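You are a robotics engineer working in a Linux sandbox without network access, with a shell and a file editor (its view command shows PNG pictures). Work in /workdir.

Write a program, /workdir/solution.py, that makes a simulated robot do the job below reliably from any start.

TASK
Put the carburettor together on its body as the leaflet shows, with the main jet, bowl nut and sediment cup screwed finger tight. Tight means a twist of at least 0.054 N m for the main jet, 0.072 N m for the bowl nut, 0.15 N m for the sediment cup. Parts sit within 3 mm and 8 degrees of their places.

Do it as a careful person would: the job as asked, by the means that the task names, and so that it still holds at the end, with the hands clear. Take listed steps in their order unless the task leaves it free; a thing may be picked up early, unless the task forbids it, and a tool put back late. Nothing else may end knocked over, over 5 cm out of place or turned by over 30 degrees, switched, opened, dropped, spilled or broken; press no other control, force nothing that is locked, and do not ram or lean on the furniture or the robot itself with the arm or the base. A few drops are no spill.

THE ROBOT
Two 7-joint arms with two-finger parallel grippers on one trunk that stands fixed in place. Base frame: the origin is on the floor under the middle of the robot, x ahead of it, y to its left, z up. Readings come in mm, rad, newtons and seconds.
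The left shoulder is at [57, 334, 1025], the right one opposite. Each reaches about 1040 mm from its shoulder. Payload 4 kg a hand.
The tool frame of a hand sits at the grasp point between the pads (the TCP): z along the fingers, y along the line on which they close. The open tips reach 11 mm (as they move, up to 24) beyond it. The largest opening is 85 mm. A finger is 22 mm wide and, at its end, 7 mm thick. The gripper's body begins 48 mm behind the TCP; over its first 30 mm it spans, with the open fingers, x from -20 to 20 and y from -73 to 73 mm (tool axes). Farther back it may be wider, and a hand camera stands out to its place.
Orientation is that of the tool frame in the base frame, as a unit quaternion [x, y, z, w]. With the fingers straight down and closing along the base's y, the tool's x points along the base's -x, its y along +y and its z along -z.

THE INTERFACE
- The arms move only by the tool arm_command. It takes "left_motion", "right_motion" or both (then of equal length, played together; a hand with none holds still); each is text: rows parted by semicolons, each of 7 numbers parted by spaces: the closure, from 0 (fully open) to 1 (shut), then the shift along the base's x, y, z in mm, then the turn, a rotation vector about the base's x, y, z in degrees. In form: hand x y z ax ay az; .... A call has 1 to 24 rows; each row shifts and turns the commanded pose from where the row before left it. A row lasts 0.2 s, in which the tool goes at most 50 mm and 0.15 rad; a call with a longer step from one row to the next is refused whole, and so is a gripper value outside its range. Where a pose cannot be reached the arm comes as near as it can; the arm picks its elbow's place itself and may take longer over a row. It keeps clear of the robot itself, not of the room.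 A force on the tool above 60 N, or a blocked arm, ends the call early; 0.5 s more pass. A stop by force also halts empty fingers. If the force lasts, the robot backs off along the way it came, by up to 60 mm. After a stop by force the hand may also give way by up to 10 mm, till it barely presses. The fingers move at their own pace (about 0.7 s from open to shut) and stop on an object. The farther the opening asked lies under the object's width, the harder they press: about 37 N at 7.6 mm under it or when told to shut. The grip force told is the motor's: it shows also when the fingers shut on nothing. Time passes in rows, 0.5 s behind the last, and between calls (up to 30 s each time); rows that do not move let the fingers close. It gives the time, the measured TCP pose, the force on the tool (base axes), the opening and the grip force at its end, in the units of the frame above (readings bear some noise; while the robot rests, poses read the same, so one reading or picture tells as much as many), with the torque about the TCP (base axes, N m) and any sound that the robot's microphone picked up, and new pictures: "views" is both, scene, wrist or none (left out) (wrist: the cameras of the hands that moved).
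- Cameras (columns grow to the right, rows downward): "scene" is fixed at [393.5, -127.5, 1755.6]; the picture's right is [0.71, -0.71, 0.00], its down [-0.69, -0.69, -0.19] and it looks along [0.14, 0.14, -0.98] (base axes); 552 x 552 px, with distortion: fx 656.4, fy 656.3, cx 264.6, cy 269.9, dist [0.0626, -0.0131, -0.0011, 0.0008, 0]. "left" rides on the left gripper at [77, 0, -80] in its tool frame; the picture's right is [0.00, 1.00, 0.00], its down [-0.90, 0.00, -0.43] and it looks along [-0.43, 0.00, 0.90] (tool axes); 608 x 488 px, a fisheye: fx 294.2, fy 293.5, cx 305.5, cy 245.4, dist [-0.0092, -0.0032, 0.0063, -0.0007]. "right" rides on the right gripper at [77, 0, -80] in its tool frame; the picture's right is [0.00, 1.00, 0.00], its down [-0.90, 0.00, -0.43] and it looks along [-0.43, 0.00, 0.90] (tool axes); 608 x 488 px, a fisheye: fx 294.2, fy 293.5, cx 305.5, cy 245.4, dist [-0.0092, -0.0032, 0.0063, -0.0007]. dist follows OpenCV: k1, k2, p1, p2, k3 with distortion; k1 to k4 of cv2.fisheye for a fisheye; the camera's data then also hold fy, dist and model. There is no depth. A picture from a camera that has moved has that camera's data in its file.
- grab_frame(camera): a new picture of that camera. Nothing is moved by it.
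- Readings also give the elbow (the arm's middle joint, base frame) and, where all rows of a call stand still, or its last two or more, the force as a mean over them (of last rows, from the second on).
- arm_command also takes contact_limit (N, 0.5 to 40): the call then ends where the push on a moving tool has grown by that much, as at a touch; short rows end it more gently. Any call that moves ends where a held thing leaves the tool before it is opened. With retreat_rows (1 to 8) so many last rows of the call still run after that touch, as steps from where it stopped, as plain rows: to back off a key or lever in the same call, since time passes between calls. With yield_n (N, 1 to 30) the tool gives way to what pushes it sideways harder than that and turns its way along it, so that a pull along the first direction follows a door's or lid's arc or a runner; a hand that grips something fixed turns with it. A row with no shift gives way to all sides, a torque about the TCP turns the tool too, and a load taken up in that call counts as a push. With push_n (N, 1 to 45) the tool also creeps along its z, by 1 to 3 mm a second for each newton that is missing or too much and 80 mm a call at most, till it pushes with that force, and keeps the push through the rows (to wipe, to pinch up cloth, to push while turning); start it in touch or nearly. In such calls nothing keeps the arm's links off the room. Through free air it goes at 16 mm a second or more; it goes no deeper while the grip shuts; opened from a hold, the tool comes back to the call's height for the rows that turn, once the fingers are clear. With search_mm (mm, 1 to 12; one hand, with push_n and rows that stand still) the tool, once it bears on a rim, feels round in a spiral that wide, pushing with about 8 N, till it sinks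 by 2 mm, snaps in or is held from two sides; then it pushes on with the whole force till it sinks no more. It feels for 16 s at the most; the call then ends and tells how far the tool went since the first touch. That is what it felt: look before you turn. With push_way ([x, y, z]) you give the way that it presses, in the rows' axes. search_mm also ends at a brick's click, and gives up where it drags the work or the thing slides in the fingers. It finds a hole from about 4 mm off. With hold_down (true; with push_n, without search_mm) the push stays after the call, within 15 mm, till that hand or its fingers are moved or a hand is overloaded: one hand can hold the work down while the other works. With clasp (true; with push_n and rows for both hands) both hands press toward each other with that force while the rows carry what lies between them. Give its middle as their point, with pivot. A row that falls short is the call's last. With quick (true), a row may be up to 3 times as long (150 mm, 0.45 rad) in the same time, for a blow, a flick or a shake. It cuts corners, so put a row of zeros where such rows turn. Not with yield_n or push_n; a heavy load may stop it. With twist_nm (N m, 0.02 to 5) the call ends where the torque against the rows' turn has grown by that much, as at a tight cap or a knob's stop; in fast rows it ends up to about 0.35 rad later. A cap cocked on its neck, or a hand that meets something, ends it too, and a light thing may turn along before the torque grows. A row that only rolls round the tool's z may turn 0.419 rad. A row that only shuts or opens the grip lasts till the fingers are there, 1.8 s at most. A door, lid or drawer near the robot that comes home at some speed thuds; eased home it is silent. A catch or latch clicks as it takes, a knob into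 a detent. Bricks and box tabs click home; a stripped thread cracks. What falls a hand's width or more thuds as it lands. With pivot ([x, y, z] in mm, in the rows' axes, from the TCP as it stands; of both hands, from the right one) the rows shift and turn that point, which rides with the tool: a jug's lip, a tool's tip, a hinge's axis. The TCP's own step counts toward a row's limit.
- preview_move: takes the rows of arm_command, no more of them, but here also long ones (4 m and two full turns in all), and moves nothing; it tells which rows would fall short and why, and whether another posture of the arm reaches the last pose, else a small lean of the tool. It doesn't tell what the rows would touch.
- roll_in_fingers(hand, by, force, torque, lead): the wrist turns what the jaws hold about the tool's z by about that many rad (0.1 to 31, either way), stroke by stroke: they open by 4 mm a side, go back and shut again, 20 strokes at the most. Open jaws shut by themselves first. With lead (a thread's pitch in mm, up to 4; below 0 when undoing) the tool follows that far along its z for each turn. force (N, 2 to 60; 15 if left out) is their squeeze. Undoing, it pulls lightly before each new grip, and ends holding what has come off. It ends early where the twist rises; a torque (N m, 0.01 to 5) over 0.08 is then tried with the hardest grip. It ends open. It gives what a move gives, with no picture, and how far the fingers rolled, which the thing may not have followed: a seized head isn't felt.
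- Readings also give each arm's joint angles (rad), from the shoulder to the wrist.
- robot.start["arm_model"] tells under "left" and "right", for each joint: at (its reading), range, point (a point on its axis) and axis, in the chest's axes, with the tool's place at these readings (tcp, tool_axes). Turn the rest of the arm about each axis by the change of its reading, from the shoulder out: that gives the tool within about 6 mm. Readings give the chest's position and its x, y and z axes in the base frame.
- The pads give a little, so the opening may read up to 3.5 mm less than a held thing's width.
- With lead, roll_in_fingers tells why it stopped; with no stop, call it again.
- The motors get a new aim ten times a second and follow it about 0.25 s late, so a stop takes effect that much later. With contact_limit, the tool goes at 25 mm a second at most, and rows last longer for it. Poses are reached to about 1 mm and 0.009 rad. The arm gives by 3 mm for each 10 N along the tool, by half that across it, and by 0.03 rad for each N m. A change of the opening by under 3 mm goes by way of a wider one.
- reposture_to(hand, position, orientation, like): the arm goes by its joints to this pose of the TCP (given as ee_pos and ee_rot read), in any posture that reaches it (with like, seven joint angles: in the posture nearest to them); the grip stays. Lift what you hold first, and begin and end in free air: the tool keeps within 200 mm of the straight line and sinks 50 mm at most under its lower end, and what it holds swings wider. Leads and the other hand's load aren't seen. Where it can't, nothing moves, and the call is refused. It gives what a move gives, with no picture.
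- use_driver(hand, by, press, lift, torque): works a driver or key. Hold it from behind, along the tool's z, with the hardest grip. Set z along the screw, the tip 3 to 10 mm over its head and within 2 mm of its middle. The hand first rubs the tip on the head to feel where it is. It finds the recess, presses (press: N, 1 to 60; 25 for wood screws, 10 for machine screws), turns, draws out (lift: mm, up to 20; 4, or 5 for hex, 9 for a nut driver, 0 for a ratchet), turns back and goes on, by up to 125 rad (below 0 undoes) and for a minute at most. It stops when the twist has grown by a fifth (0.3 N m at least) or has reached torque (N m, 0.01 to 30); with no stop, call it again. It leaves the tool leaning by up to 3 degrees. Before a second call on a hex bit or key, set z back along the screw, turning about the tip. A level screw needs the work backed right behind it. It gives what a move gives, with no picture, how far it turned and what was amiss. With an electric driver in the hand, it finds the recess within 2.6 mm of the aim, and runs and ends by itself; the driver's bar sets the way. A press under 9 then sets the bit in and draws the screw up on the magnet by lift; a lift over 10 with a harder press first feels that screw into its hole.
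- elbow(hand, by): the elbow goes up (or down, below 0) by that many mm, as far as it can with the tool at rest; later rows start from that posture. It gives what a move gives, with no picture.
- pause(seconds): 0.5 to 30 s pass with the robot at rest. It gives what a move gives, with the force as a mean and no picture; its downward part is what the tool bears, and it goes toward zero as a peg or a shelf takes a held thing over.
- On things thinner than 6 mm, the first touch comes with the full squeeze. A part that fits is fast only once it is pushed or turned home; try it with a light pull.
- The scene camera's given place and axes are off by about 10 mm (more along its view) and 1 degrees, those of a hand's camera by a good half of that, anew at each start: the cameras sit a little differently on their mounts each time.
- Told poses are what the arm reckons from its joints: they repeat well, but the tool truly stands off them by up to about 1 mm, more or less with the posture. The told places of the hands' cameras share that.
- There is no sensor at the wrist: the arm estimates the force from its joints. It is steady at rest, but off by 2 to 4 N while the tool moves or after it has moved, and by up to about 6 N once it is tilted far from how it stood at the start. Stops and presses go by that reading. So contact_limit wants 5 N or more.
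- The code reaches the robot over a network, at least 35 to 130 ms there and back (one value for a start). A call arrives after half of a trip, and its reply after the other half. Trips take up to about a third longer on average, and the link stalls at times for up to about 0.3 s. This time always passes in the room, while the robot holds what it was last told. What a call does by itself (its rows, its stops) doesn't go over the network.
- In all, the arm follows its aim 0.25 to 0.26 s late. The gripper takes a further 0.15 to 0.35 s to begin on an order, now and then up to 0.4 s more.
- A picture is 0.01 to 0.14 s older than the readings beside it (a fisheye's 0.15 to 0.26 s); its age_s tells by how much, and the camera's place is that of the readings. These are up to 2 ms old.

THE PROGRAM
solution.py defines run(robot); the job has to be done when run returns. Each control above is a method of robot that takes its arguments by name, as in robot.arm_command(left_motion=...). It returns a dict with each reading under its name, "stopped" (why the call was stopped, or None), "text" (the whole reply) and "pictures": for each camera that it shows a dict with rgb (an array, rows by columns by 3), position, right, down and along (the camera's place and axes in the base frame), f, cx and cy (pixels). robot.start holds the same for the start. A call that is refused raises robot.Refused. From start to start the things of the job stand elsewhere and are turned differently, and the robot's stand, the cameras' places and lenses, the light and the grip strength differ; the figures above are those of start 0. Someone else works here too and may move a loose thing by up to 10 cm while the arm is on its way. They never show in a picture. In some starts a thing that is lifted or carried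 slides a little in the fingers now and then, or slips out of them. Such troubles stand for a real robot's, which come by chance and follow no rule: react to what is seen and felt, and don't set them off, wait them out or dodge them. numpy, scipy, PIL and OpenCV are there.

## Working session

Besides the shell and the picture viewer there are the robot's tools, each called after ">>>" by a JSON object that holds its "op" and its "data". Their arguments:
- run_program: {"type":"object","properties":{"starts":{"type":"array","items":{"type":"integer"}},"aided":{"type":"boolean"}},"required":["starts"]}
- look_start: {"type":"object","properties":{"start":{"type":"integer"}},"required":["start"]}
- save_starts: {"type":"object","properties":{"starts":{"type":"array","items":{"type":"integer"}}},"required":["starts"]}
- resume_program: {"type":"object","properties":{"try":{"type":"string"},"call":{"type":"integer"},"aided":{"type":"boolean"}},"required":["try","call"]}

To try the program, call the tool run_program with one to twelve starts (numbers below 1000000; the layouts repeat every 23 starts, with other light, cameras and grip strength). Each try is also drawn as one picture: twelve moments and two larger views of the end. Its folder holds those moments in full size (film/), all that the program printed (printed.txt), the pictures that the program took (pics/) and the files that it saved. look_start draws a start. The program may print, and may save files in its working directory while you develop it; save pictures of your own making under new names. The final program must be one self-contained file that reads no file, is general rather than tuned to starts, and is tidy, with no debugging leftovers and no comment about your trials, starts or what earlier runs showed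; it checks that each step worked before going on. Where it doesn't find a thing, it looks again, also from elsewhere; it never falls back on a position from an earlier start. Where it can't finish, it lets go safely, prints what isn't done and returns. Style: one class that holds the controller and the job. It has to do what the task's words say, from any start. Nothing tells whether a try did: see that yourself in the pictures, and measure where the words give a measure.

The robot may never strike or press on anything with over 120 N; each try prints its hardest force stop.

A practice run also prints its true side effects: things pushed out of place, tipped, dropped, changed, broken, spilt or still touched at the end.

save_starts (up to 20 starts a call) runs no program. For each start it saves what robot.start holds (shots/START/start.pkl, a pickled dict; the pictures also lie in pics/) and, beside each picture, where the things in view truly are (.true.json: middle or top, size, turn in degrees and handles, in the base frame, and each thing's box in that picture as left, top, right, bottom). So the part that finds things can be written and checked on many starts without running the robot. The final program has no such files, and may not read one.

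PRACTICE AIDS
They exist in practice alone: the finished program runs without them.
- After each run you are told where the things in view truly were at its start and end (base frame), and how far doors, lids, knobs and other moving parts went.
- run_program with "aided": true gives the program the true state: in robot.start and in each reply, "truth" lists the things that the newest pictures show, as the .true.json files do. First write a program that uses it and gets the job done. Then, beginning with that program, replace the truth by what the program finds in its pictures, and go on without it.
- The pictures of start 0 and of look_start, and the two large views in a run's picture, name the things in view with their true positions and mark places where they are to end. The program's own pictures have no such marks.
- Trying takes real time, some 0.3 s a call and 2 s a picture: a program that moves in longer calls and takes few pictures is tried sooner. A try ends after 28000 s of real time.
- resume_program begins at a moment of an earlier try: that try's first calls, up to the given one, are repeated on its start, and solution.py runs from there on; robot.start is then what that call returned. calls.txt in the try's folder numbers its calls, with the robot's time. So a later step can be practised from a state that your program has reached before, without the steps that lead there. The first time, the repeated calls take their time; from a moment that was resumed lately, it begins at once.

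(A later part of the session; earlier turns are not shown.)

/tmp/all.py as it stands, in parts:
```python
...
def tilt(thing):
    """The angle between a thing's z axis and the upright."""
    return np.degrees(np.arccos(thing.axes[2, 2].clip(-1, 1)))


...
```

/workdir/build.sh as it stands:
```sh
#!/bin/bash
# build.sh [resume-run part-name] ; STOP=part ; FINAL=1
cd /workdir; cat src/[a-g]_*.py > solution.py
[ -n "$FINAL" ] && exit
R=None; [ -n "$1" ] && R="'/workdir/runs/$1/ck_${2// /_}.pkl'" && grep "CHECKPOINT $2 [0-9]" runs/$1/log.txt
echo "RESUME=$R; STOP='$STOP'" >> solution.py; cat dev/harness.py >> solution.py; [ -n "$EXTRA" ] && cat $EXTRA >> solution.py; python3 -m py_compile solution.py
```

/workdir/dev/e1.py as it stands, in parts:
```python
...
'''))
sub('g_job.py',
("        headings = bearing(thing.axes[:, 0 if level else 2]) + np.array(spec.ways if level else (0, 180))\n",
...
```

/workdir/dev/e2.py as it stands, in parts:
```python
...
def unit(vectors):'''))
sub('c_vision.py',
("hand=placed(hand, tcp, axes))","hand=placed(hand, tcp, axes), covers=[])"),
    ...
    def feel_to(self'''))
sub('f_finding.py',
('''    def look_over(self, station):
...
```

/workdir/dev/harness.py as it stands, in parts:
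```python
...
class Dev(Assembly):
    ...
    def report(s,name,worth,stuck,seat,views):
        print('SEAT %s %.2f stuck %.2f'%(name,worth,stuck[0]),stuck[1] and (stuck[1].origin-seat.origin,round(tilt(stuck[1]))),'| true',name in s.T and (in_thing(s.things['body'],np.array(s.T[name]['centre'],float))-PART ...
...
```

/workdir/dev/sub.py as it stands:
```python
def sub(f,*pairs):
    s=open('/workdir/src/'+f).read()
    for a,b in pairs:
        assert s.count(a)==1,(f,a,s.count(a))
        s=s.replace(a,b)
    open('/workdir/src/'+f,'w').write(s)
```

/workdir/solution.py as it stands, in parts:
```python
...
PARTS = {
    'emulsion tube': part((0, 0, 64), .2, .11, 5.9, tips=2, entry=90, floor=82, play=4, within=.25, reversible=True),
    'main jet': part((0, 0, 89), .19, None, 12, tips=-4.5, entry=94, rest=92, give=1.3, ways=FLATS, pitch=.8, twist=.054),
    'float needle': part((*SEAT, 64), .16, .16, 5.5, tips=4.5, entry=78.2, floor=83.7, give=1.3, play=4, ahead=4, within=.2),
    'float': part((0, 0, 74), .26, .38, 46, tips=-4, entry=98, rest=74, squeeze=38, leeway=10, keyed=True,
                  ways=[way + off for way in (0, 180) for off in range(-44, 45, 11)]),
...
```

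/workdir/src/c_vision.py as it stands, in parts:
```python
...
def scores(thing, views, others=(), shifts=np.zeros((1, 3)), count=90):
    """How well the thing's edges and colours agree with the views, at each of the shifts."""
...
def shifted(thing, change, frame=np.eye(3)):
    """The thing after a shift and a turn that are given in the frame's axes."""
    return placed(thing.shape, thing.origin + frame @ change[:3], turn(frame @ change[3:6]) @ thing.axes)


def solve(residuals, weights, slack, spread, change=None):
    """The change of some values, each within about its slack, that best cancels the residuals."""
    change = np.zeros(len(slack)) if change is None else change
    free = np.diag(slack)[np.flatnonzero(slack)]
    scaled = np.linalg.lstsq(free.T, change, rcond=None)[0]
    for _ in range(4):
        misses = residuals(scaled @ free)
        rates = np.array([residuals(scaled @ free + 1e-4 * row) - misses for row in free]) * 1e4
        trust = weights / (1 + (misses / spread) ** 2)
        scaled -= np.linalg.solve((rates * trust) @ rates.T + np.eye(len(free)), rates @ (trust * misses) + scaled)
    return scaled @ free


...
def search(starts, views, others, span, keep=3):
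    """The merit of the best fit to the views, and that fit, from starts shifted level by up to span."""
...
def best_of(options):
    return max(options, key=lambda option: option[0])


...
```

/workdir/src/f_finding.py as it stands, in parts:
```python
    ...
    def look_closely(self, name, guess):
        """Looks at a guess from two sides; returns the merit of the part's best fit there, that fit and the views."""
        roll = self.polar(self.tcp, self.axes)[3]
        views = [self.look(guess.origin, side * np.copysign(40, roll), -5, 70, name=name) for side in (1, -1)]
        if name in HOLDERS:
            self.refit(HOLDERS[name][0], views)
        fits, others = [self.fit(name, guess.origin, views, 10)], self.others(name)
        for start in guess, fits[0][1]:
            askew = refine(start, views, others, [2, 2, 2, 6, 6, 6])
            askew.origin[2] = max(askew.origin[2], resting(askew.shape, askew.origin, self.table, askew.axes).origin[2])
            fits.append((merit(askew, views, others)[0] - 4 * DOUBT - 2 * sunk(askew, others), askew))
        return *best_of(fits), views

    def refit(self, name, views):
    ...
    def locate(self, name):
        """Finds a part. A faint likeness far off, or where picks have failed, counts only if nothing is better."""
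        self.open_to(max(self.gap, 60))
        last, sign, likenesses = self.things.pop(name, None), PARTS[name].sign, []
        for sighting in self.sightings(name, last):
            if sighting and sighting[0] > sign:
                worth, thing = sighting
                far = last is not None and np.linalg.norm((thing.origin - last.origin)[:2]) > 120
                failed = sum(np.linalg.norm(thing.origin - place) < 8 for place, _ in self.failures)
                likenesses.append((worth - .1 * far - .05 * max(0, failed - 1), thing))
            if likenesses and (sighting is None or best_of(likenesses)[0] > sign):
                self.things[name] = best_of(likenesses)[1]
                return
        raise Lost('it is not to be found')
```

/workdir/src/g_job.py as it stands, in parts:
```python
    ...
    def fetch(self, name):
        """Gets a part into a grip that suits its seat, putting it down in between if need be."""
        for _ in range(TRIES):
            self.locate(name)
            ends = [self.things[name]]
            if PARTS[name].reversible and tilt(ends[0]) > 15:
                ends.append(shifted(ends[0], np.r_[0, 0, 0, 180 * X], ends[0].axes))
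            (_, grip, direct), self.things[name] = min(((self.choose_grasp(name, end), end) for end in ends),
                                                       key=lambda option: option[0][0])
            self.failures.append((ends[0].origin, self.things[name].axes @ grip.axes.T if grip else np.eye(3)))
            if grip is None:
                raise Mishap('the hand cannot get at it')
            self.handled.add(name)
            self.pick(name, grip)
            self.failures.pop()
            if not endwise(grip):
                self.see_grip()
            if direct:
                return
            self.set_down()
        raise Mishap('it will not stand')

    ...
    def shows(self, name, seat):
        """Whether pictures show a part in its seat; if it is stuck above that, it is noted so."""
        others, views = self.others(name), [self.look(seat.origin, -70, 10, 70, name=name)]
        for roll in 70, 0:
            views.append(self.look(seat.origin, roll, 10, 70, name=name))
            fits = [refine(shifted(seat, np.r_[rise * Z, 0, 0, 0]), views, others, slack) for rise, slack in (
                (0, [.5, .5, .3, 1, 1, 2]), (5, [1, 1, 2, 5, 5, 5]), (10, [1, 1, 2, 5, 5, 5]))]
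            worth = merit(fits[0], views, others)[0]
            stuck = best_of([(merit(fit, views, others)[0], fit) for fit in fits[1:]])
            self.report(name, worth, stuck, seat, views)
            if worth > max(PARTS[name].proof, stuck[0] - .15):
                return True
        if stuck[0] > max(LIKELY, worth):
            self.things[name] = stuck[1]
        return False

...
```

View /workdir/v/a.png

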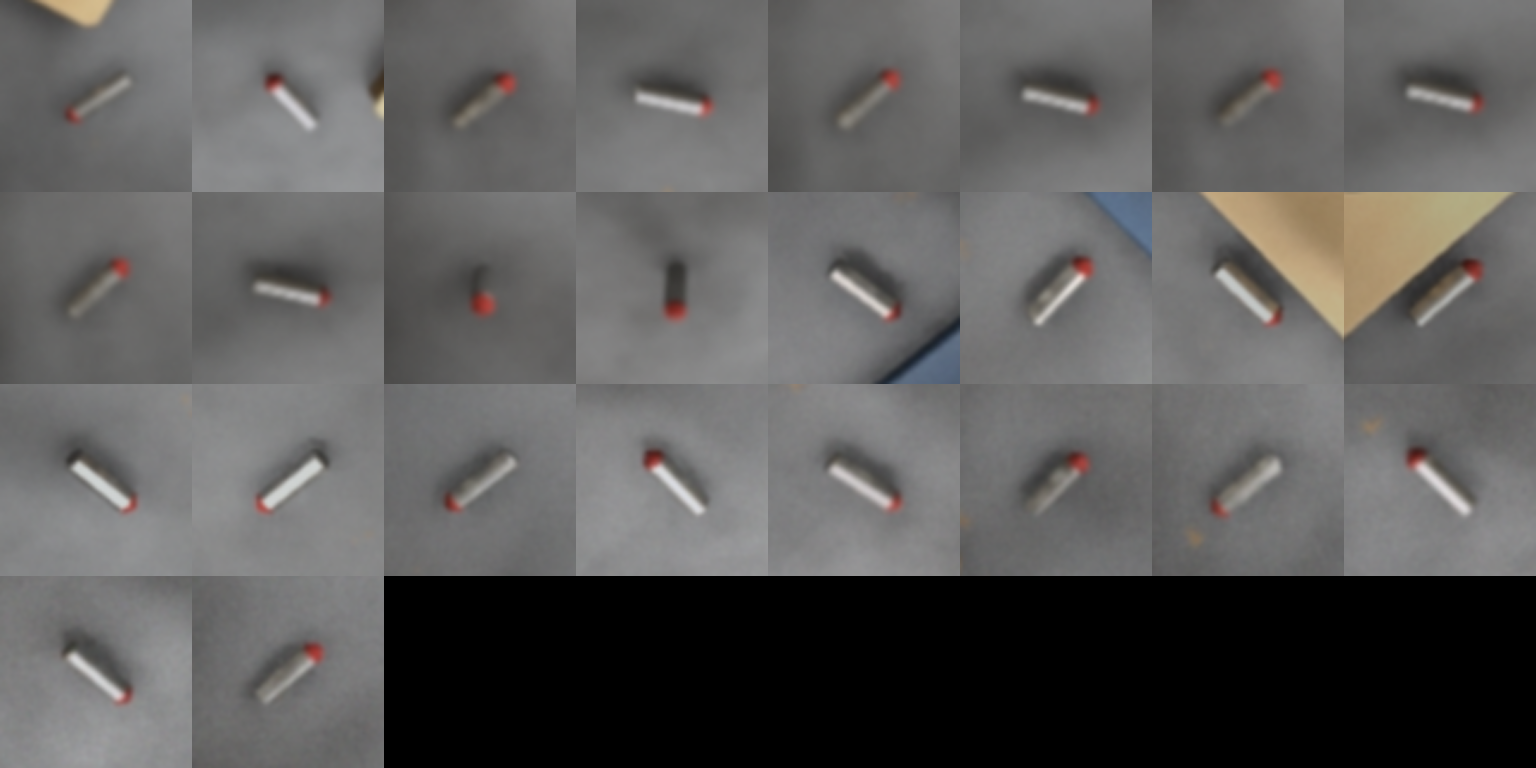

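```bash
cd /workdir/dev && cat > e.py <<'EOF'
from sub import sub
sub('f_finding.py',
("""        return *best_of(fits), views
""","""        worth, thing = best_of(fits)
        if name == 'float needle' and tilt(thing) > 15:
            # Only the colour of its tip tells its ends apart.
            twin = search([end_over_end(thing)], views, others, 5)[1]
            thing = max(thing, twin, key=lambda fit: scores(fit, views, others)[1, 0])
        return worth, thing, views
"""))
sub('c_vision.py',
("""def solve(residuals""","""def end_over_end(thing):
    return shifted(thing, np.r_[0, 0, 0, 180 * X], thing.axes)


def solve(residuals"""))
sub('g_job.py',
("ends.append(shifted(ends[0], np.r_[0, 0, 0, 180 * X], ends[0].axes))","ends.append(end_over_end(ends[0]))"))
EOF
python3 e.py; cat sum.sh; cat xs.sh; cat x3.py; cat plan.py | head -40; ls ../runs | tail -14
```

```text
#!/bin/bash
# short digest of runs
for r in "$@"; do echo "== $r $(head -1 $r/log.txt) $(tail -1 $r/log.txt)"; awk '/= survey/,0' $r/log.txt | awk '
/^CHECKPOINT/ {sub(/CHECKPOINT /,""); sub(/ cpu.*/,""); printf "\n%s:", $0; next}
/^= survey/ {sub(/.*table/,"table"); printf "%s", $0; next}
/^= fit/ {f=$3; next}
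/^= choose_grasp/ {match($0,/cost [a-z0-9]+ direct [A-Za-z]+/); s=substr($0,RSTART+5,RLENGTH-5); sub(/ direct True/,"",s); sub(/ direct False/,"R",s); printf " [%s c%s]", f, s; next}
/^= see_grip/ {match($0,/merit -?[0-9.]+/); printf " g%s", substr($0,RSTART+6,RLENGTH-6); next}
/^= bears/ {printf " short%s", $NF; next}
/^SEAT/ {match($0,/-?[0-9.]+ stuck -?[0-9.]+/); s=substr($0,RSTART,RLENGTH); sub(/ stuck /,"/",s); printf " S%s", s; next}
/^= roll/ {printf " roll:%s", $NF; next}
/^= tube_shows/ {printf " S%s", $NF; next}
/^= tighten/ {printf " T:%s", $NF; next}
/^= touch/ {printf " h%s", $NF; next}
/^> look_over/ {printf " o"; next}
/^   #.*(heard|stopped in row.*(60|blocked|left the))/ {match($0,/(heard|stopped).*/); printf " <%s %s>", $1, substr($0,RSTART,60); next}
/^(   #|>|END|= )/ {next}
{printf " !!%s!!", $0}'; echo; done
#!/bin/bash
cd /workdir; r=$(ls runs | tail -1); grep "RESULT\|stopped\|Error" runs/$r/log.txt | cut -c1-150; cd dev; python3 - <<P
from lib import *
V=meta('$r'); V=V[-${1:-4}:]
b=V[-1].things['body']
ims=[overlay(v,[],in_world(b,[0,0,75]),50,330) for v in V]
sheet(ims,min(len(V),4),'/workdir/v/a.png',[v.n for v in V])
P

MAXM=99
def tell(s,tag,name='bowl seal'):
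    s.picture(); T=s.T.get(name); print('RESULT',tag,'n',s.robot.n,'t',s.state['time_s'],'gap',s.gap,s.state['right_finger_force'],T and (in_thing(s.things['body'],np.array(T['centre'],float)).round(1),T['tilt']))
    return T['centre'][2]>820
_m=merit
def merit(*a,**k):
    r=_m(*a,**k); print('RESULT merit',r); return r
def xrun(s):
    s.note(s.robot.start); s.closure=1-3/85; body=s.things['body']; s.things['bowl seal']=placed(SHAPES['bowl seal'],in_world(body,[0,0,87]))
    s.open_to(8.7); s.shed('bowl seal'); tell(s,'shed')
    s.move(s.tcp+35*Z,pace=7); s.bed_down(); print('RESULT',s.seated('bowl seal'))
Dev.run=xrun
from lib import *
class Fake:
    def __init__(s,k): s.start=pickle.load(open(f'/workdir/shots/{k}/start.pkl','rb'))
ODD={(0,'fuel strainer'):(90,90),(17,'fuel strainer'):(90,90),(9,'float needle'):(90,87),(21,'float needle'):(90,90),(9,'emulsion tube'):(39,52),(11,'emulsion tube'):(90,90),(15,'main jet'):(107,260),(16,'bowl nut'):(90,78)}
def setup(k):
    s=Assembly(Fake(k)); T=starttruth(k); s.things={'body':rough(k)}
    for n,t in T.items():
        if n=='carburettor leaflet': s.things['leaflet']=truthing(t)
        elif n in SHAPES:
            s.things[n]=truthing(t)
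            if (k,n) in ODD: f,a=ODD[k,n]; s.things[n].axes=turn((t['yaw']+a)*Z)@turn(f*Y)
            if n in FALLS and (k,n) not in ODD or (k,n) in ODD and ODD[k,n][0]==90: s.things[n]=resting(SHAPES[n],t['centre'],t['foot_top_z'][0] if (k,n) not in ODD else 740,s.things[n].axes)
    for n,(h,p) in HOLDERS.items():
        if h in s.things: s.things[n]=placed(SHAPES[n],in_world(s.things[h],p),s.things[h].axes@turn(90*Z*(n=='hinge pin')))
    return s
if __name__=='__main__':
  for k in range(int(sys.argv[1]),23,2):
    s=setup(k); o=[]; t0=time.time()
    for n in PARTS:
        if n not in s.things: o.append('?'); continue
        try:
            t=s.things[n]; ends=[t]+[shifted(t,np.r_[0,0,0,180*X],t.axes)]*int(PARTS[n].reversible and tilt(t)>15); (c,g,d),t=min(((s.choose_grasp(n,e),e) for e in ends),key=lambda o:o[0][0])
            if g is None: raise Mishap
            P,R=holding(g,t.origin,t.axes); pl=s.polar(P,R)
            o.append('%s%.0f/%.0f'%('' if d else 'RLUX'[s.landing(g,PARTS[n].width)[0]],pl[4],pl[3]))
        except Mishap: o.append('FAIL')
        s.things.pop(n)
    print('%2d'%k,' '.join('%9s'%x for x in o),'%.0fs'%(time.time()-t0))
042_start40
043_start40
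044_start40
045_start46
045_start47
045_start49
045_start53
045_start54
045_start56
045_start57
045_start58
045_start60
045_start61
045_start62
```

```bash
cd /workdir/dev && cat > e.py <<'EOF'
from sub import sub
sub('f_finding.py',
("likenesses.append((worth - .1 * far - .05 * max(0, failed - 1), thing))","likenesses.append((worth - .1 * far - .1 * (failed == 2), thing))"),
("A faint likeness far off, or where picks have failed, counts only if nothing is better.","A faint likeness far off, or where two picks have failed, counts only if nothing is better."))
sub('g_job.py',("            self.report(name, worth, stuck, seat, views)\n",""))
EOF
python3 e.py; cd ..; python3 - <<'EOF'
s=open('build.sh').read()
s=s.replace('R=None;','''sed -i 's/^\\( *\\)if worth > max(PARTS\\[name\\].proof, stuck/\\1self.report(name, worth, stuck, seat, views)\\n&/' solution.py
R=None;''')
open('build.sh','w').write(s)
h=open('dev/harness.py').read()
h=h.replace("            j=s.job\n","            j=s.job\n            if time.time()-getattr(j,'t0',time.time())>5400: print('TIME CAP'); raise SystemExit\n")
open('dev/harness.py','w').write(h)
EOF
./build.sh; grep -n "self.report" solution.py; for r in runs/039_* runs/045_*; do echo $r $(tail -1 $r/log.txt); done; cd dev; (python3 plan.py 0 > /tmp/p0 &  python3 plan.py 1 > /tmp/p1; wait); sort -n /tmp/p0 /tmp/p1
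```

```text
1542:            self.report(name, worth, stuck, seat, views)
runs/039_start28 END cpu 199 real 2180
runs/039_start29 END cpu 499 real 2722
runs/039_start32 END cpu 230 real 2269
runs/039_start40 END cpu 1031 real 2680
runs/039_start41 END cpu 215 real 2253
runs/039_start42 END cpu 201 real 2120
runs/039_start44 END cpu 207 real 2198
runs/039_start45 END cpu 183 real 2132
runs/045_start46 END cpu 302 real 3162
runs/045_start47 END cpu 426 real 3535
runs/045_start49 END cpu 944 real 3342
runs/045_start53 END cpu 1807 real 6709
runs/045_start54 END cpu 371 real 3385
runs/045_start56 END cpu 1444 real 6126
runs/045_start57 END cpu 853 real 4668
runs/045_start58 END cpu 195 real 2550
runs/045_start60 END cpu 521 real 2776
runs/045_start61 END cpu 4319 real 9324
runs/045_start62 END cpu 331 real 2947
 0       2/2      2/16     0/-39   R25/-26      0/15      0/-5       2/5      0/-5       2/4 R-25/-162       0/3    R15/-3 21s
 1       0/5     0/-19      0/-1    R30/49       0/6     0/-42    R30/-3       0/8      0/21       4/3       0/5    R15/-5 19s
 2      2/-4      2/-7       0/1    R15/37      0/24     0/-31    R15/-2      0/-2    R10/56       6/5       0/5      6/-2 11s
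 3      0/-5     0/-51      0/-3    0/-151      0/43       0/1    R15/-3       0/2      0/16      0/-2      0/-1     R8/-2 11s
 4    R-15/3     0/-24       0/5     0/-95      0/57      0/-4      0/-1      0/-1   R-20/15      0/-3       0/3       0/4 6s
 5      0/-3   R-8/160      0/-2      0/96      0/14     0/-76    R15/-3       0/8     0/-84       0/4      0/-4     R25/4 15s
 6    R8/158      0/30       0/2     0/-25     0/-61     0/-70       0/4     0/-60     -2/23       0/5     0/-35      0/-2 13s
 7      0/11      0/58      0/-4   R-20/12   10/-132     0/-68      0/-5       0/2     0/-17      0/-3      0/-4      0/-2 5s
 8       0/0     R0/11      0/-4      4/14      0/68      0/-1       0/5       0/5   R-10/-9    0/-124      0/-0      0/-2 4s
 9    R-4/73     0/-24   R-20/79      2/16     0/-27     0/-50       0/2     0/-15      0/28      0/-5      0/-6      0/-1 17s
10      0/-3     0/-17     R20/3      0/-2     0/-19     0/-41    R30/-2      0/-1      R8/8       0/2      0/-4     R6/-3 18s
11    L2/116      0/40      0/49   R-15/18      0/10     0/-26       0/4     0/-12     0/114      0/49       0/1       0/5 18s
12      0/-3      0/29      0/14    0/-128      0/16       0/1     R20/2       0/7     0/-14       8/0       0/5      0/-4 8s
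13      2/52     0/-25      0/-4     0/-38      0/43      0/-3      0/-5      0/-1     0/-11      0/-5      0/-3       0/4 2s
14       0/2       0/1       0/1      0/-1       0/1     6/-35      0/-2     0/-11     0/-24      0/-3      0/-4    R15/-5 7s
15      0/-2     L0/76       0/2    0/-128     0/-72      0/57       0/4     2/-50      0/12     0/-21     2/-24       0/4 12s
16      0/-1     0/-72       0/2     -6/62     -2/33     0/-33      0/-0      0/-5     L15/8      0/-1      0/-2      0/-6 17s
17       0/0      0/12       0/3    R0/-85       0/4      0/-3     4/-34       0/1     0/-11   R50/-99      0/-2     R40/5 31s
18       0/2       0/2      0/-2     0/135      0/13     0/-22       0/4     0/-15      0/-2      0/-0      0/-5       0/3 2s
19       0/5     0/-28     0/118     0/-14     0/-15      0/-3       0/2     0/-46     0/-25       0/9     0/-19      0/-2 2s
20      0/-2       0/8   R-20/-0    2/-150      0/37     0/-46      0/-2       0/1     0/-28       0/1      0/-4      0/-1 6s
21     R-6/3       0/2   R-20/66     0/-15     0/-14     0/-70     0/-23      0/-2     0/-16    0/-150       0/0       0/5 10s
22       0/4      0/20       0/4      8/32      0/16     0/-57    R15/-2       0/1   R-6/150       0/3      0/-2       2/0 8s
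```

>>> {"op": "run_program", "data": {"starts": [69,71,72,73,75,78,80,82,84,85,89], "aided": false}}

```text
start 69: the program ran to its end; ended at 1302 s after 571 calls; force stops 0; side effects: float carb cup is still touched; picture: runs/046_start69/film.png
truly, at the start (base frame, mm): emulsion tube middle [422.0, 52.0, 750.0], turned -122.0 degrees; float needle middle [626.0, 99.0, 750.0], turned 8.0 degrees; float middle [588.0, 326.0, 748.0], turned 97.0 degrees; hinge pin middle [555.0, -14.0, 755.0], turned -43.0 degrees; bowl seal middle [727.0, -135.0, 759.0], turned -6.0 degrees; float bowl middle [642.0, -67.0, 755.0], turned 49.0 degrees; fibre washer middle [470.0, 152.0, 761.0], turned -45.0 degrees; fuel strainer middle [609.0, 23.0, 746.0], turned -43.0 degrees; cup seal middle [527.0, 96.0, 761.0], turned -45.0 degrees; main jet middle [554.0, -69.0, 754.0], turned -46.0 degrees; bowl nut middle [537.0, 186.0, 745.0], turned 21.0 degrees; sediment cup middle [846.0, -128.0, 756.0], turned 52.0 degrees; jet board middle [466.0, 119.0, 750.0], turned -45.0 degrees; notched rest middle [555.0, -14.0, 747.0], turned -43.0 degrees; seal board middle [727.0, -135.0, 749.0], turned -6.0 degrees
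truly, at the end (base frame, mm): float needle middle [668.0, 28.0, 810.0], turned 48.0 degrees; float middle [588.0, 326.0, 748.0], turned 97.0 degrees; hinge pin middle [555.0, -14.0, 755.0], turned -43.0 degrees; bowl seal middle [727.0, -135.0, 759.0], turned -6.0 degrees; float bowl middle [642.0, -67.0, 755.0], turned 49.0 degrees; fibre washer middle [470.0, 152.0, 761.0], turned -45.0 degrees; fuel strainer middle [609.0, 23.0, 746.0], turned -43.0 degrees; cup seal middle [527.0, 96.0, 761.0], turned -45.0 degrees; main jet middle [679.0, 35.0, 829.0], turned -45.0 degrees; bowl nut middle [537.0, 186.0, 745.0], turned 21.0 degrees; sediment cup middle [824.0, -184.0, 757.0], turned 51.0 degrees; seal board middle [727.0, -135.0, 749.0], turned -6.0 degrees; notched rest middle [555.0, -14.0, 747.0], turned -43.0 degrees; door lever middle [357.0, 656.0, 1021.0], turned to -0.0 degrees (shut 0.0, open 40.0); carburettor leaflet middle [826.0, 163.0, 873.0], turned -44.0 degrees
truly, parts that move: door lever turns from 0 (shut) to 40 (open) degrees: -0 at the start, -0 to -0 on the way, -0 at the end

start 71: the program ran to its end; ended at 590 s after 274 calls; force stops 0; side effects: none; picture: runs/046_start71/film.png
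truly, at the start (base frame, mm): emulsion tube middle [569.0, 44.0, 750.0], turned 132.0 degrees; float needle middle [530.0, 32.0, 750.0], turned -11.0 degrees; float middle [525.0, 306.0, 748.0], turned 19.0 degrees; hinge pin middle [540.0, -13.0, 755.0], turned -33.0 degrees; bowl seal middle [672.0, -112.0, 759.0], turned -9.0 degrees; float bowl middle [798.0, -39.0, 755.0], turned -50.0 degrees; fibre washer middle [517.0, 195.0, 761.0], turned -43.0 degrees; fuel strainer middle [423.0, 77.0, 751.0], turned 133.0 degrees; cup seal middle [576.0, 141.0, 761.0], turned -43.0 degrees; main jet middle [582.0, -37.0, 754.0], turned 112.0 degrees; bowl nut middle [597.0, 205.0, 745.0], turned -173.0 degrees; sediment cup middle [777.0, -161.0, 756.0], turned -169.0 degrees; seal board middle [672.0, -112.0, 749.0], turned -9.0 degrees; notched rest middle [539.0, -13.0, 747.0], turned -33.0 degrees; jet board middle [514.0, 162.0, 750.0], turned -43.0 degrees
truly, at the end (base frame, mm): float middle [596.0, 279.0, 748.0], turned 2.0 degrees; hinge pin middle [540.0, -13.0, 755.0], turned -33.0 degrees; bowl seal middle [672.0, -112.0, 759.0], turned -9.0 degrees; float bowl middle [798.0, -39.0, 755.0], turned -50.0 degrees; fibre washer middle [517.0, 195.0, 761.0], turned -43.0 degrees; fuel strainer middle [423.0, 77.0, 751.0], turned 133.0 degrees; cup seal middle [576.0, 141.0, 761.0], turned -43.0 degrees; main jet middle [679.0, 35.0, 829.0], turned 136.0 degrees; bowl nut middle [597.0, 205.0, 745.0], turned -173.0 degrees; sediment cup middle [777.0, -161.0, 756.0], turned -169.0 degrees; jet board middle [514.0, 162.0, 750.0], turned -43.0 degrees; carburettor leaflet middle [823.0, 158.0, 873.0], turned -45.0 degrees; notched rest middle [539.0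, -13.0, 747.0], turned -33.0 degrees; door lever middle [357.0, 656.0, 1021.0], turned to -0.0 degrees (shut 0.0, open 40.0); seal board middle [672.0, -112.0, 749.0], turned -9.0 degrees
truly, parts that move: door lever turns from 0 (shut) to 40 (open) degrees: -0 at the start, -0 to -0 on the way, -0 at the end

start 72: the program ran to its end; ended at 1635 s after 786 calls; force stops 0; side effects: none; picture: runs/046_start72/film.png
truly, at the start (base frame, mm): emulsion tube middle [499.0, -98.0, 750.0], turned -17.0 degrees; float needle middle [494.0, -67.0, 750.0], turned -62.0 degrees; float middle [456.0, -37.0, 748.0], turned 134.0 degrees; hinge pin middle [553.0, -53.0, 755.0], turned -18.0 degrees; bowl seal middle [732.0, -252.0, 759.0], turned -60.0 degrees; float bowl middle [840.0, -161.0, 755.0], turned -100.0 degrees; fibre washer middle [495.0, 130.0, 761.0], turned -41.0 degrees; fuel strainer middle [606.0, -67.0, 751.0], turned -116.0 degrees; cup seal middle [556.0, 78.0, 761.0], turned -41.0 degrees; main jet middle [607.0, 16.0, 754.0], turned 131.0 degrees; bowl nut middle [362.0, 70.0, 745.0], turned -141.0 degrees; sediment cup middle [831.0, -270.0, 756.0], turned -127.0 degrees; jet board middle [493.0, 98.0, 750.0], turned -41.0 degrees; notched rest middle [552.0, -54.0, 747.0], turned -18.0 degrees; carburettor leaflet middle [846.0, 62.0, 873.0], turned -45.0 degrees
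truly, at the end (base frame, mm): emulsion tube middle [679.0, -36.0, 804.0], turned -11.0 degrees; float needle middle [668.0, -46.0, 804.0], turned -57.0 degrees; float middle [678.0, -35.0, 814.0], turned -45.0 degrees; hinge pin middle [665.0, -49.0, 819.0], turned -44.0 degrees; bowl seal middle [678.0, -35.0, 801.0], turned -109.0 degrees; float bowl middle [679.0, -36.0, 817.0], turned -165.0 degrees; fibre washer middle [679.0, -35.0, 833.0], turned -69.0 degrees; fuel strainer middle [727.0, -84.0, 811.0], turned -131.0 degrees; cup seal middle [727.0, -83.0, 801.0], turned -32.0 degrees; main jet middle [679.0, -35.0, 829.0], turned -166.0 degrees; bowl nut middle [679.0, -35.0, 840.0], turned -10.0 degrees; sediment cup middle [727.0, -83.0, 819.0], turned 165.0 degrees; carburettor leaflet middle [846.0, 62.0, 873.0], turned -45.0 degrees; seal board middle [732.0, -252.0, 749.0], turned -60.0 degrees; notched rest middle [552.0, -54.0, 747.0], turned -18.0 degrees; jet board middle [493.0, 98.0, 750.0], turned -41.0 degrees

start 73: the program ran to its end; ended at 1357 s after 649 calls; force stops 0; side effects: none; picture: runs/046_start73/film.png
truly, at the start (base frame, mm): emulsion tube middle [243.0, -246.0, 750.0], turned -101.0 degrees; float needle middle [281.0, -599.0, 750.0], turned -16.0 degrees; float middle [474.0, -246.0, 748.0], turned -174.0 degrees; hinge pin middle [306.0, -532.0, 755.0], turned -73.0 degrees; bowl seal middle [389.0, -694.0, 759.0], turned -79.0 degrees; float bowl middle [382.0, -850.0, 755.0], turned 51.0 degrees; fibre washer middle [373.0, -295.0, 761.0], turned -85.0 degrees; fuel strainer middle [538.0, -201.0, 751.0], turned -178.0 degrees; cup seal middle [380.0, -375.0, 761.0], turned -85.0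 degrees; main jet middle [438.0, -317.0, 754.0], turned -172.0 degrees; bowl nut middle [259.0, -356.0, 745.0], turned -134.0 degrees; sediment cup middle [247.0, -626.0, 756.0], turned -74.0 degrees; door lever middle [616.0, 162.0, 1021.0], turned to -0.0 degrees (shut 0.0, open 40.0); light switch rocker middle [686.0, -200.0, 1243.0], turned to 7.0 degrees (shut -7.0, open 7.0); carburettor leaflet middle [594.0, -520.0, 873.0], turned -90.0 degrees; notched rest middle [306.0, -532.0, 747.0], turned -73.0 degrees
truly, at the end (base frame, mm): emulsion tube middle [405.0, -505.0, 804.0], turned 149.0 degrees; float needle middle [390.0, -505.0, 804.0], turned 34.0 degrees; float middle [404.0, -505.0, 814.0], turned -90.0 degrees; hinge pin middle [385.0, -505.0, 819.0], turned 90.0 degrees; bowl seal middle [405.0, -506.0, 801.0], turned 19.0 degrees; float bowl middle [405.0, -505.0, 817.0], turned 105.0 degrees; fibre washer middle [405.0, -505.0, 833.0], turned -91.0 degrees; fuel strainer middle [405.0, -573.0, 811.0], turned 171.0 degrees; cup seal middle [405.0, -573.0, 801.0], turned -80.0 degrees; main jet middle [405.0, -505.0, 829.0], turned 151.0 degrees; bowl nut middle [405.0, -505.0, 840.0], turned 126.0 degrees; sediment cup middle [405.0, -573.0, 819.0], turned -37.0 degrees; carburettor leaflet middle [594.0, -520.0, 873.0], turned -90.0 degrees; notched rest middle [306.0, -532.0, 747.0], turned -73.0 degrees; seal board middle [389.0, -694.0, 749.0], turned -79.0 degrees; jet board middle [349.0, -318.0, 750.0], turned -85.0 degrees
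truly, parts that move: door lever turns from 0 (shut) to 40 (open) degrees: -0 at the start, -0 to -0 on the way, -0 at the end; light switch rocker turns from -7 (shut) to 7 (open) degrees: 7 at the start, 7 to 7 on the way, 7 at the end; door turns from 0 (shut) to 100 (open) degrees: 0 at the start, 0 to 0 on the way, 0 at the end

start 75: the program ran to its end; ended at 1739 s after 734 calls; force stops 0; side effects: none; picture: runs/046_start75/film.png
truly, at the start (base frame, mm): float needle middle [323.0, -28.0, 750.0], turned 111.0 degrees; float middle [539.0, 125.0, 748.0], turned -71.0 degrees; hinge pin middle [272.0, -43.0, 755.0], turned -97.0 degrees; bowl seal middle [310.0, -364.0, 759.0], turned -76.0 degrees; float bowl middle [310.0, -504.0, 755.0], turned -171.0 degrees; fibre washer middle [401.0, 99.0, 761.0], turned -98.0 degrees; fuel strainer middle [239.0, 59.0, 751.0], turned 120.0 degrees; cup seal middle [390.0, 20.0, 761.0], turned -98.0 degrees; main jet middle [312.0, -243.0, 754.0], turned -101.0 degrees; bowl nut middle [254.0, -136.0, 745.0], turned 159.0 degrees; sediment cup middle [308.0, -154.0, 756.0], turned -167.0 degrees; carburettor leaflet middle [585.0, -203.0, 873.0], turned -87.0 degrees; jet board middle [372.0, 83.0, 750.0], turned -98.0 degrees; notched rest middle [271.0, -43.0, 747.0], turned -97.0 degrees; seal board middle [310.0, -364.0, 749.0], turned -76.0 degrees
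truly, at the end (base frame, mm): float middle [405.0, -156.0, 814.0], turned -92.0 degrees; hinge pin middle [385.0, -154.0, 819.0], turned -91.0 degrees; bowl seal middle [405.0, -155.0, 801.0], turned 0.0 degrees; float bowl middle [405.0, -156.0, 817.0], turned -143.0 degrees; fibre washer middle [405.0, -155.0, 833.0], turned -92.0 degrees; fuel strainer middle [405.0, -223.0, 811.0], turned 55.0 degrees; cup seal middle [405.0, -223.0, 801.0], turned -110.0 degrees; main jet middle [405.0, -155.0, 829.0], turned -90.0 degrees; bowl nut middle [405.0, -155.0, 840.0], turned 15.0 degrees; sediment cup middle [405.0, -223.0, 819.0], turned 135.0 degrees; carburettor leaflet middle [585.0, -203.0, 873.0], turned -87.0 degrees; seal board middle [310.0, -364.0, 749.0], turned -76.0 degrees; notched rest middle [271.0, -43.0, 747.0], turned -97.0 degrees; jet board middle [372.0, 83.0, 750.0], turned -98.0 degrees; door lever middle [616.0, 511.0, 1021.0], turned to -0.0 degrees (shut 0.0, open 40.0)
truly, parts that move: door lever turns from 0 (shut) to 40 (open) degrees: -0 at the start, -0 to -0 on the way, -0 at the end

start 78: the program ran to its end; ended at 1432 s after 725 calls; force stops 0; side effects: none; picture: runs/046_start78/film.png
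truly, at the start (base frame, mm): emulsion tube middle [522.0, -84.0, 749.0], turned -129.0 degrees; float needle middle [530.0, -324.0, 743.0], turned 6.0 degrees; float middle [416.0, -415.0, 748.0], turned -88.0 degrees; hinge pin middle [372.0, -285.0, 755.0], turned -108.0 degrees; bowl seal middle [541.0, -639.0, 759.0], turned -84.0 degrees; float bowl middle [571.0, -778.0, 755.0], turned -69.0 degrees; fibre washer middle [514.0, -156.0, 761.0], turned -84.0 degrees; fuel strainer middle [342.0, -407.0, 751.0], turned 60.0 degrees; cup seal middle [522.0, -236.0, 761.0], turned -84.0 degrees; main jet middle [423.0, -303.0, 754.0], turned -50.0 degrees; bowl nut middle [398.0, -488.0, 745.0], turned 153.0 degrees; sediment cup middle [427.0, -576.0, 756.0], turned -155.0 degrees; seal board middle [541.0, -639.0, 749.0], turned -84.0 degrees; jet board middle [490.0, -179.0, 750.0], turned -84.0 degrees; door lever middle [716.0, 262.0, 1021.0], turned to -0.0 degrees (shut 0.0, open 40.0); carburettor leaflet middle [677.0, -341.0, 873.0], turned -90.0 degrees
truly, at the end (base frame, mm): emulsion tube middle [505.0, -405.0, 804.0], turned 53.0 degrees; float needle middle [490.0, -405.0, 804.0], turned 11.0 degrees; float middle [505.0, -405.0, 814.0], turned -92.0 degrees; hinge pin middle [485.0, -404.0, 819.0], turned -89.0 degrees; bowl seal middle [505.0, -404.0, 801.0], turned -2.0 degrees; float bowl middle [505.0, -404.0, 817.0], turned -29.0 degrees; fibre washer middle [506.0, -405.0, 833.0], turned -93.0 degrees; fuel strainer middle [505.0, -473.0, 811.0], turned 79.0 degrees; cup seal middle [505.0, -473.0, 801.0], turned -110.0 degrees; main jet middle [505.0, -405.0, 829.0], turned -30.0 degrees; bowl nut middle [505.0, -405.0, 840.0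], turned 22.0 degrees; sediment cup middle [505.0, -473.0, 819.0], turned -138.0 degrees; carburettor leaflet middle [677.0, -341.0, 873.0], turned -90.0 degrees; seal board middle [541.0, -639.0, 749.0], turned -84.0 degrees; notched rest middle [372.0, -285.0, 747.0], turned -108.0 degrees; jet board middle [490.0, -179.0, 750.0], turned -84.0 degrees
truly, parts that move: door lever turns from 0 (shut) to 40 (open) degrees: -0 at the start, -0 to -0 on the way, -0 at the end

start 80: the program ran to its end; ended at 1406 s after 659 calls; force stops 0; side effects: none; picture: runs/046_start80/film.png
truly, at the start (base frame, mm): emulsion tube middle [334.0, -376.0, 743.0], turned -166.0 degrees; float needle middle [469.0, -263.0, 750.0], turned -2.0 degrees; float middle [243.0, -289.0, 748.0], turned 140.0 degrees; hinge pin middle [321.0, -444.0, 755.0], turned -104.0 degrees; bowl seal middle [379.0, -690.0, 759.0], turned -72.0 degrees; float bowl middle [255.0, -535.0, 755.0], turned -82.0 degrees; fibre washer middle [394.0, -252.0, 761.0], turned -89.0 degrees; fuel strainer middle [461.0, -320.0, 751.0], turned 100.0 degrees; cup seal middle [395.0, -332.0, 761.0], turned -89.0 degrees; main jet middle [316.0, -496.0, 754.0], turned 37.0 degrees; bowl nut middle [466.0, -195.0, 745.0], turned 102.0 degrees; sediment cup middle [419.0, -596.0, 756.0], turned 38.0 degrees; carburettor leaflet middle [599.0, -423.0, 873.0], turned -90.0 degrees; door lever middle [616.0, 212.0, 1021.0], turned to -0.0 degrees (shut 0.0, open 40.0); notched rest middle [320.0, -444.0, 747.0], turned -104.0 degrees; jet board middle [369.0, -273.0, 750.0], turned -89.0 degrees
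truly, at the end (base frame, mm): emulsion tube middle [405.0, -455.0, 804.0], turned 28.0 degrees; float middle [405.0, -455.0, 814.0], turned -90.0 degrees; hinge pin middle [385.0, -455.0, 819.0], turned 89.0 degrees; bowl seal middle [405.0, -455.0, 801.0], turned -1.0 degrees; float bowl middle [405.0, -455.0, 817.0], turned -35.0 degrees; fibre washer middle [405.0, -455.0, 833.0], turned -92.0 degrees; fuel strainer middle [405.0, -523.0, 811.0], turned 50.0 degrees; cup seal middle [405.0, -523.0, 801.0], turned -88.0 degrees; main jet middle [405.0, -455.0, 829.0], turned 30.0 degrees; bowl nut middle [405.0, -455.0, 840.0], turned -153.0 degrees; sediment cup middle [405.0, -523.0, 819.0], turned 55.0 degrees; carburettor leaflet middle [599.0, -423.0, 873.0], turned -90.0 degrees; notched rest middle [320.0, -444.0, 747.0], turned -104.0 degrees; seal board middle [379.0, -690.0, 749.0], turned -72.0 degrees; jet board middle [369.0, -273.0, 750.0], turned -89.0 degrees; door middle [616.0, 500.0, 999.0], turned to 0.0 degrees (shut 0.0, open 100.0)
truly, parts that move: door lever turns from 0 (shut) to 40 (open) degrees: -0 at the start, -0 to -0 on the way, -0 at the end; door turns from 0 (shut) to 100 (open) degrees: 0 at the start, 0 to 0 on the way, 0 at the end

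start 82: the program ran to its end; ended at 1319 s after 632 calls; force stops 0; side effects: none; picture: runs/046_start82/film.png
truly, at the start (base frame, mm): emulsion tube middle [696.0, -124.0, 750.0], turned 49.0 degrees; float needle middle [747.0, -186.0, 750.0], turned -122.0 degrees; float middle [570.0, 86.0, 748.0], turned -89.0 degrees; hinge pin middle [564.0, -90.0, 755.0], turned -22.0 degrees; bowl seal middle [783.0, -270.0, 759.0], turned -40.0 degrees; float bowl middle [617.0, -150.0, 755.0], turned 63.0 degrees; fibre washer middle [461.0, 77.0, 761.0], turned -46.0 degrees; fuel strainer middle [329.0, 95.0, 751.0], turned -37.0 degrees; cup seal middle [517.0, 19.0, 761.0], turned -46.0 degrees; main jet middle [384.0, 149.0, 754.0], turned -119.0 degrees; bowl nut middle [590.0, -25.0, 745.0], turned 49.0 degrees; sediment cup middle [760.0, -375.0, 756.0], turned 120.0 degrees; notched rest middle [564.0, -90.0, 747.0], turned -22.0 degrees; jet board middle [456.0, 45.0, 750.0], turned -46.0 degrees; seal board middle [783.0, -270.0, 749.0], turned -40.0 degrees; carburettor leaflet middle [824.0, 97.0, 873.0], turned -45.0 degrees
truly, at the end (base frame, mm): emulsion tube middle [679.0, -35.0, 804.0], turned -147.0 degrees; float needle middle [668.0, -47.0, 804.0], turned -56.0 degrees; float middle [679.0, -35.0, 814.0], turned -46.0 degrees; hinge pin middle [666.0, -50.0, 819.0], turned -45.0 degrees; bowl seal middle [679.0, -35.0, 801.0], turned 33.0 degrees; float bowl middle [678.0, -35.0, 817.0], turned 88.0 degrees; fibre washer middle [679.0, -35.0, 833.0], turned -50.0 degrees; fuel strainer middle [727.0, -83.0, 811.0], turned -52.0 degrees; cup seal middle [727.0, -84.0, 801.0], turned -32.0 degrees; main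 jet middle [679.0, -35.0, 829.0], turned -106.0 degrees; bowl nut middle [679.0, -35.0, 840.0], turned 83.0 degrees; sediment cup middle [727.0, -83.0, 819.0], turned 148.0 degrees; carburettor leaflet middle [824.0, 97.0, 873.0], turned -45.0 degrees; notched rest middle [564.0, -90.0, 747.0], turned -22.0 degrees; seal board middle [783.0, -270.0, 749.0], turned -40.0 degrees; jet board middle [456.0, 45.0, 750.0], turned -46.0 degrees

start 84: the program ran to its end; ended at 1503 s after 727 calls; force stops 0; side effects: none; picture: runs/046_start84/film.png
truly, at the start (base frame, mm): emulsion tube middle [341.0, 5.0, 750.0], turned 178.0 degrees; float needle middle [403.0, -235.0, 750.0], turned 27.0 degrees; float middle [550.0, 188.0, 748.0], turned -171.0 degrees; hinge pin middle [320.0, -35.0, 755.0], turned -113.0 degrees; bowl seal middle [321.0, -228.0, 759.0], turned -105.0 degrees; float bowl middle [574.0, -438.0, 755.0], turned -168.0 degrees; fibre washer middle [461.0, 100.0, 761.0], turned -92.0 degrees; fuel strainer middle [385.0, -76.0, 751.0], turned 87.0 degrees; cup seal middle [458.0, 20.0, 761.0], turned -92.0 degrees; main jet middle [462.0, -18.0, 746.0], turned -147.0 degrees; bowl nut middle [349.0, 167.0, 745.0], turned 102.0 degrees; sediment cup middle [346.0, -97.0, 756.0], turned -87.0 degrees; jet board middle [434.0, 81.0, 750.0], turned -92.0 degrees; carburettor leaflet middle [621.0, -141.0, 873.0], turned -87.0 degrees; seal board middle [321.0, -228.0, 749.0], turned -105.0 degrees; notched rest middle [319.0, -35.0, 747.0], turned -113.0 degrees
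truly, at the end (base frame, mm): emulsion tube middle [455.0, -105.0, 804.0], turned 122.0 degrees; float needle middle [439.0, -105.0, 804.0], turned 10.0 degrees; float middle [455.0, -105.0, 814.0], turned -91.0 degrees; hinge pin middle [435.0, -105.0, 819.0], turned -92.0 degrees; bowl seal middle [455.0, -105.0, 801.0], turned 176.0 degrees; float bowl middle [454.0, -105.0, 817.0], turned -159.0 degrees; fibre washer middle [455.0, -105.0, 833.0], turned -94.0 degrees; fuel strainer middle [455.0, -173.0, 811.0], turned -33.0 degrees; cup seal middle [455.0, -173.0, 801.0], turned -109.0 degrees; main jet middle [455.0, -105.0, 829.0], turned -150.0 degrees; bowl nut middle [455.0, -105.0, 840.0], turned -129.0 degrees; sediment cup middle [455.0, -173.0, 819.0], turned -146.0 degrees; carburettor leaflet middle [621.0, -141.0, 873.0], turned -87.0 degrees; seal board middle [321.0, -228.0, 749.0], turned -105.0 degrees; notched rest middle [319.0, -35.0, 747.0], turned -113.0 degrees; jet board middle [434.0, 81.0, 750.0], turned -92.0 degrees
truly, parts that move: door lever turns from 0 (shut) to 40 (open) degrees: -0 at the start, -0 to -0 on the way, -0 at the end

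start 85: the program ran to its end; ended at 1466 s after 662 calls; force stops 0; side effects: none; picture: runs/046_start85/film.png
truly, at the start (base frame, mm): emulsion tube middle [340.0, -436.0, 750.0], turned -72.0 degrees; float needle middle [484.0, -218.0, 750.0], turned -63.0 degrees; float middle [302.0, -278.0, 748.0], turned 2.0 degrees; hinge pin middle [318.0, -377.0, 755.0], turned -67.0 degrees; bowl seal middle [343.0, -641.0, 759.0], turned -78.0 degrees; float bowl middle [298.0, -503.0, 755.0], turned 134.0 degrees; fibre washer middle [426.0, -235.0, 761.0], turned -90.0 degrees; fuel strainer middle [376.0, -138.0, 751.0], turned 50.0 degrees; cup seal middle [426.0, -315.0, 761.0], turned -90.0 degrees; main jet middle [499.0, -330.0, 754.0], turned 18.0 degrees; bowl nut middle [519.0, -548.0, 747.0], turned -97.0 degrees; sediment cup middle [517.0, -664.0, 756.0], turned -82.0 degrees; seal board middle [343.0, -641.0, 749.0], turned -78.0 degrees; notched rest middle [318.0, -378.0, 747.0], turned -67.0 degrees; jet board middle [400.0, -255.0, 750.0], turned -90.0 degrees; carburettor leaflet middle [644.0, -470.0, 873.0], turned -90.0 degrees
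truly, at the end (base frame, mm): emulsion tube middle [455.0, -455.0, 804.0], turned -57.0 degrees; float needle middle [440.0, -455.0, 804.0], turned -78.0 degrees; float middle [456.0, -455.0, 814.0], turned -90.0 degrees; hinge pin middle [435.0, -455.0, 819.0], turned -88.0 degrees; bowl seal middle [455.0, -455.0, 801.0], turned -3.0 degrees; float bowl middle [455.0, -455.0, 817.0], turned 170.0 degrees; fibre washer middle [455.0, -455.0, 833.0], turned -94.0 degrees; fuel strainer middle [456.0, -523.0, 811.0], turned 19.0 degrees; cup seal middle [455.0, -523.0, 801.0], turned -90.0 degrees; main jet middle [455.0, -455.0, 829.0], turned -30.0 degrees; bowl nut middle [455.0, -455.0, 840.0], turned 133.0 degrees; sediment cup middle [455.0, -523.0, 819.0], turned -56.0 degrees; carburettor leaflet middle [644.0, -470.0, 873.0], turned -90.0 degrees; seal board middle [343.0, -641.0, 749.0], turned -78.0 degrees; notched rest middle [318.0, -378.0, 747.0], turned -67.0 degrees; jet board middle [400.0, -255.0, 750.0], turned -90.0 degrees
truly, parts that move: door lever turns from 0 (shut) to 40 (open) degrees: -0 at the start, -0 to -0 on the way, -0 at the end

start 89: the program ran to its end; ended at 1370 s after 671 calls; force stops 0; side effects: none; picture: runs/046_start89/film.png
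truly, at the start (base frame, mm): emulsion tube middle [395.0, -193.0, 750.0], turned -90.0 degrees; float needle middle [236.0, -340.0, 750.0], turned -84.0 degrees; float middle [265.0, -170.0, 748.0], turned 148.0 degrees; hinge pin middle [308.0, -440.0, 755.0], turned -78.0 degrees; bowl seal middle [288.0, -737.0, 759.0], turned -104.0 degrees; float bowl middle [416.0, -670.0, 755.0], turned 144.0 degrees; fibre washer middle [367.0, -291.0, 761.0], turned -92.0 degrees; fuel strainer middle [273.0, -605.0, 751.0], turned 69.0 degrees; cup seal middle [365.0, -371.0, 761.0], turned -92.0 degrees; main jet middle [269.0, -510.0, 754.0], turned 117.0 degrees; bowl nut middle [356.0, -232.0, 757.0], turned 140.0 degrees; sediment cup middle [375.0, -822.0, 756.0], turned 82.0 degrees; notched rest middle [308.0, -440.0, 747.0], turned -78.0 degrees; door lever middle [616.0, 162.0, 1021.0], turned to -0.0 degrees (shut 0.0, open 40.0); carburettor leaflet middle [587.0, -633.0, 873.0], turned -90.0 degrees; jet board middle [341.0, -310.0, 750.0], turned -92.0 degrees
truly, at the end (base frame, mm): float needle middle [390.0, -505.0, 804.0], turned 11.0 degrees; float middle [406.0, -504.0, 814.0], turned -90.0 degrees; hinge pin middle [385.0, -506.0, 819.0], turned -90.0 degrees; bowl seal middle [406.0, -506.0, 801.0], turned 0.0 degrees; float bowl middle [405.0, -505.0, 817.0], turned -178.0 degrees; fibre washer middle [405.0, -505.0, 833.0], turned -88.0 degrees; fuel strainer middle [405.0, -573.0, 811.0], turned 124.0 degrees; cup seal middle [405.0, -573.0, 801.0], turned -77.0 degrees; main jet middle [405.0, -505.0, 829.0], turned 150.0 degrees; bowl nut middle [405.0, -505.0, 840.0], turned -48.0 degrees; sediment cup middle [405.0, -573.0, 819.0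], turned 31.0 degrees; carburettor leaflet middle [587.0, -633.0, 873.0], turned -90.0 degrees; notched rest middle [308.0, -440.0, 747.0], turned -78.0 degrees; seal board middle [288.0, -737.0, 749.0], turned -104.0 degrees; jet board middle [341.0, -310.0, 750.0], turned -92.0 degrees; door middle [616.0, 450.0, 999.0], turned to 0.0 degrees (shut 0.0, open 100.0)
truly, parts that move: door lever turns from 0 (shut) to 40 (open) degrees: -0 at the start, -0 to -0 on the way, -0 at the end; light switch rocker turns from -7 (shut) to 7 (open) degrees: 7 at the start, 7 to 7 on the way, 7 at the end; door turns from 0 (shut) to 100 (open) degrees: 0 at the start, 0 to 0 on the way, 0 at the end
```

```bash
cd /workdir; dev/sum.sh runs/046_start69 runs/046_start71 | cut -c1-1800; cat runs/046_start71/printed.txt | tail
```

```text
== runs/046_start69 BEGIN 10:19:22 END cpu 497 real 2335
table 739.76 missing []
emulsion tube 55: [0.37 c2] g0.21 g0.11 g0.14 STrue
main jet 90: [0.29 c2] g0.21 g0.15 g0.19 short0.5 roll:True T:True h0.16
float needle 141: [0.34 c1] g0.27 g0.29 g0.18 S0.00/0.02 S-0.02/-0.00 !!float needle: it is not in its seat!! S-0.04/0.02 S-0.06/0.01 o o o o o o o o o o o o o o [-0.82 c48R] !!float needle: the fingers met something!! [0.22 c48R] !!float needle: the fingers met something!! [0.20 c50R] !!float needle: the fingers met something!! o [0.19 c48R] !!float needle: it has been moved!! [0.21 c49R] !!float needle: it has been moved!! o o [0.18 c330R] !!float needle: the fingers missed it!! [0.25 c177R] !!float needle: it has been moved!! [0.18 c52R] !!float needle: it has been moved!! [0.20 c52R] !!float needle: it has been moved!!
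== runs/046_start71 BEGIN 10:19:22 END cpu 207 real 1324
table 739.66 missing []
emulsion tube 56: [0.39 c2] g0.19 g0.19 g0.14 STrue
main jet 88: [0.31 c2] g0.29 g0.21 g0.20 roll:True T:True h0.16
float needle 134: [0.38 c0] g0.30 g0.33 g0.15 S0.23/0.22
float 172: [0.52 c58R] !!float: it has been moved!! o [0.57 cinf direct None] !!float: the hand cannot get at it!! [0.56 cinf direct None] !!float: the hand cannot get at it!! [0.57 cinf direct None] !!float: the hand cannot get at it!! [0.58 cinf direct None] !!float: the hand cannot get at it!! [0.59 cinf direct None] !!float: the hand cannot get at it!! [0.57 cinf direct None] !!float: the hand cannot get at it!! [0.57 cinf direct None] !!float: the hand cannot get at it!! [0.58 cinf direct None] !!float: the hand cannot get at it!! [0.55 cinf direct None] !!float: the hand cannot get at it!!
```

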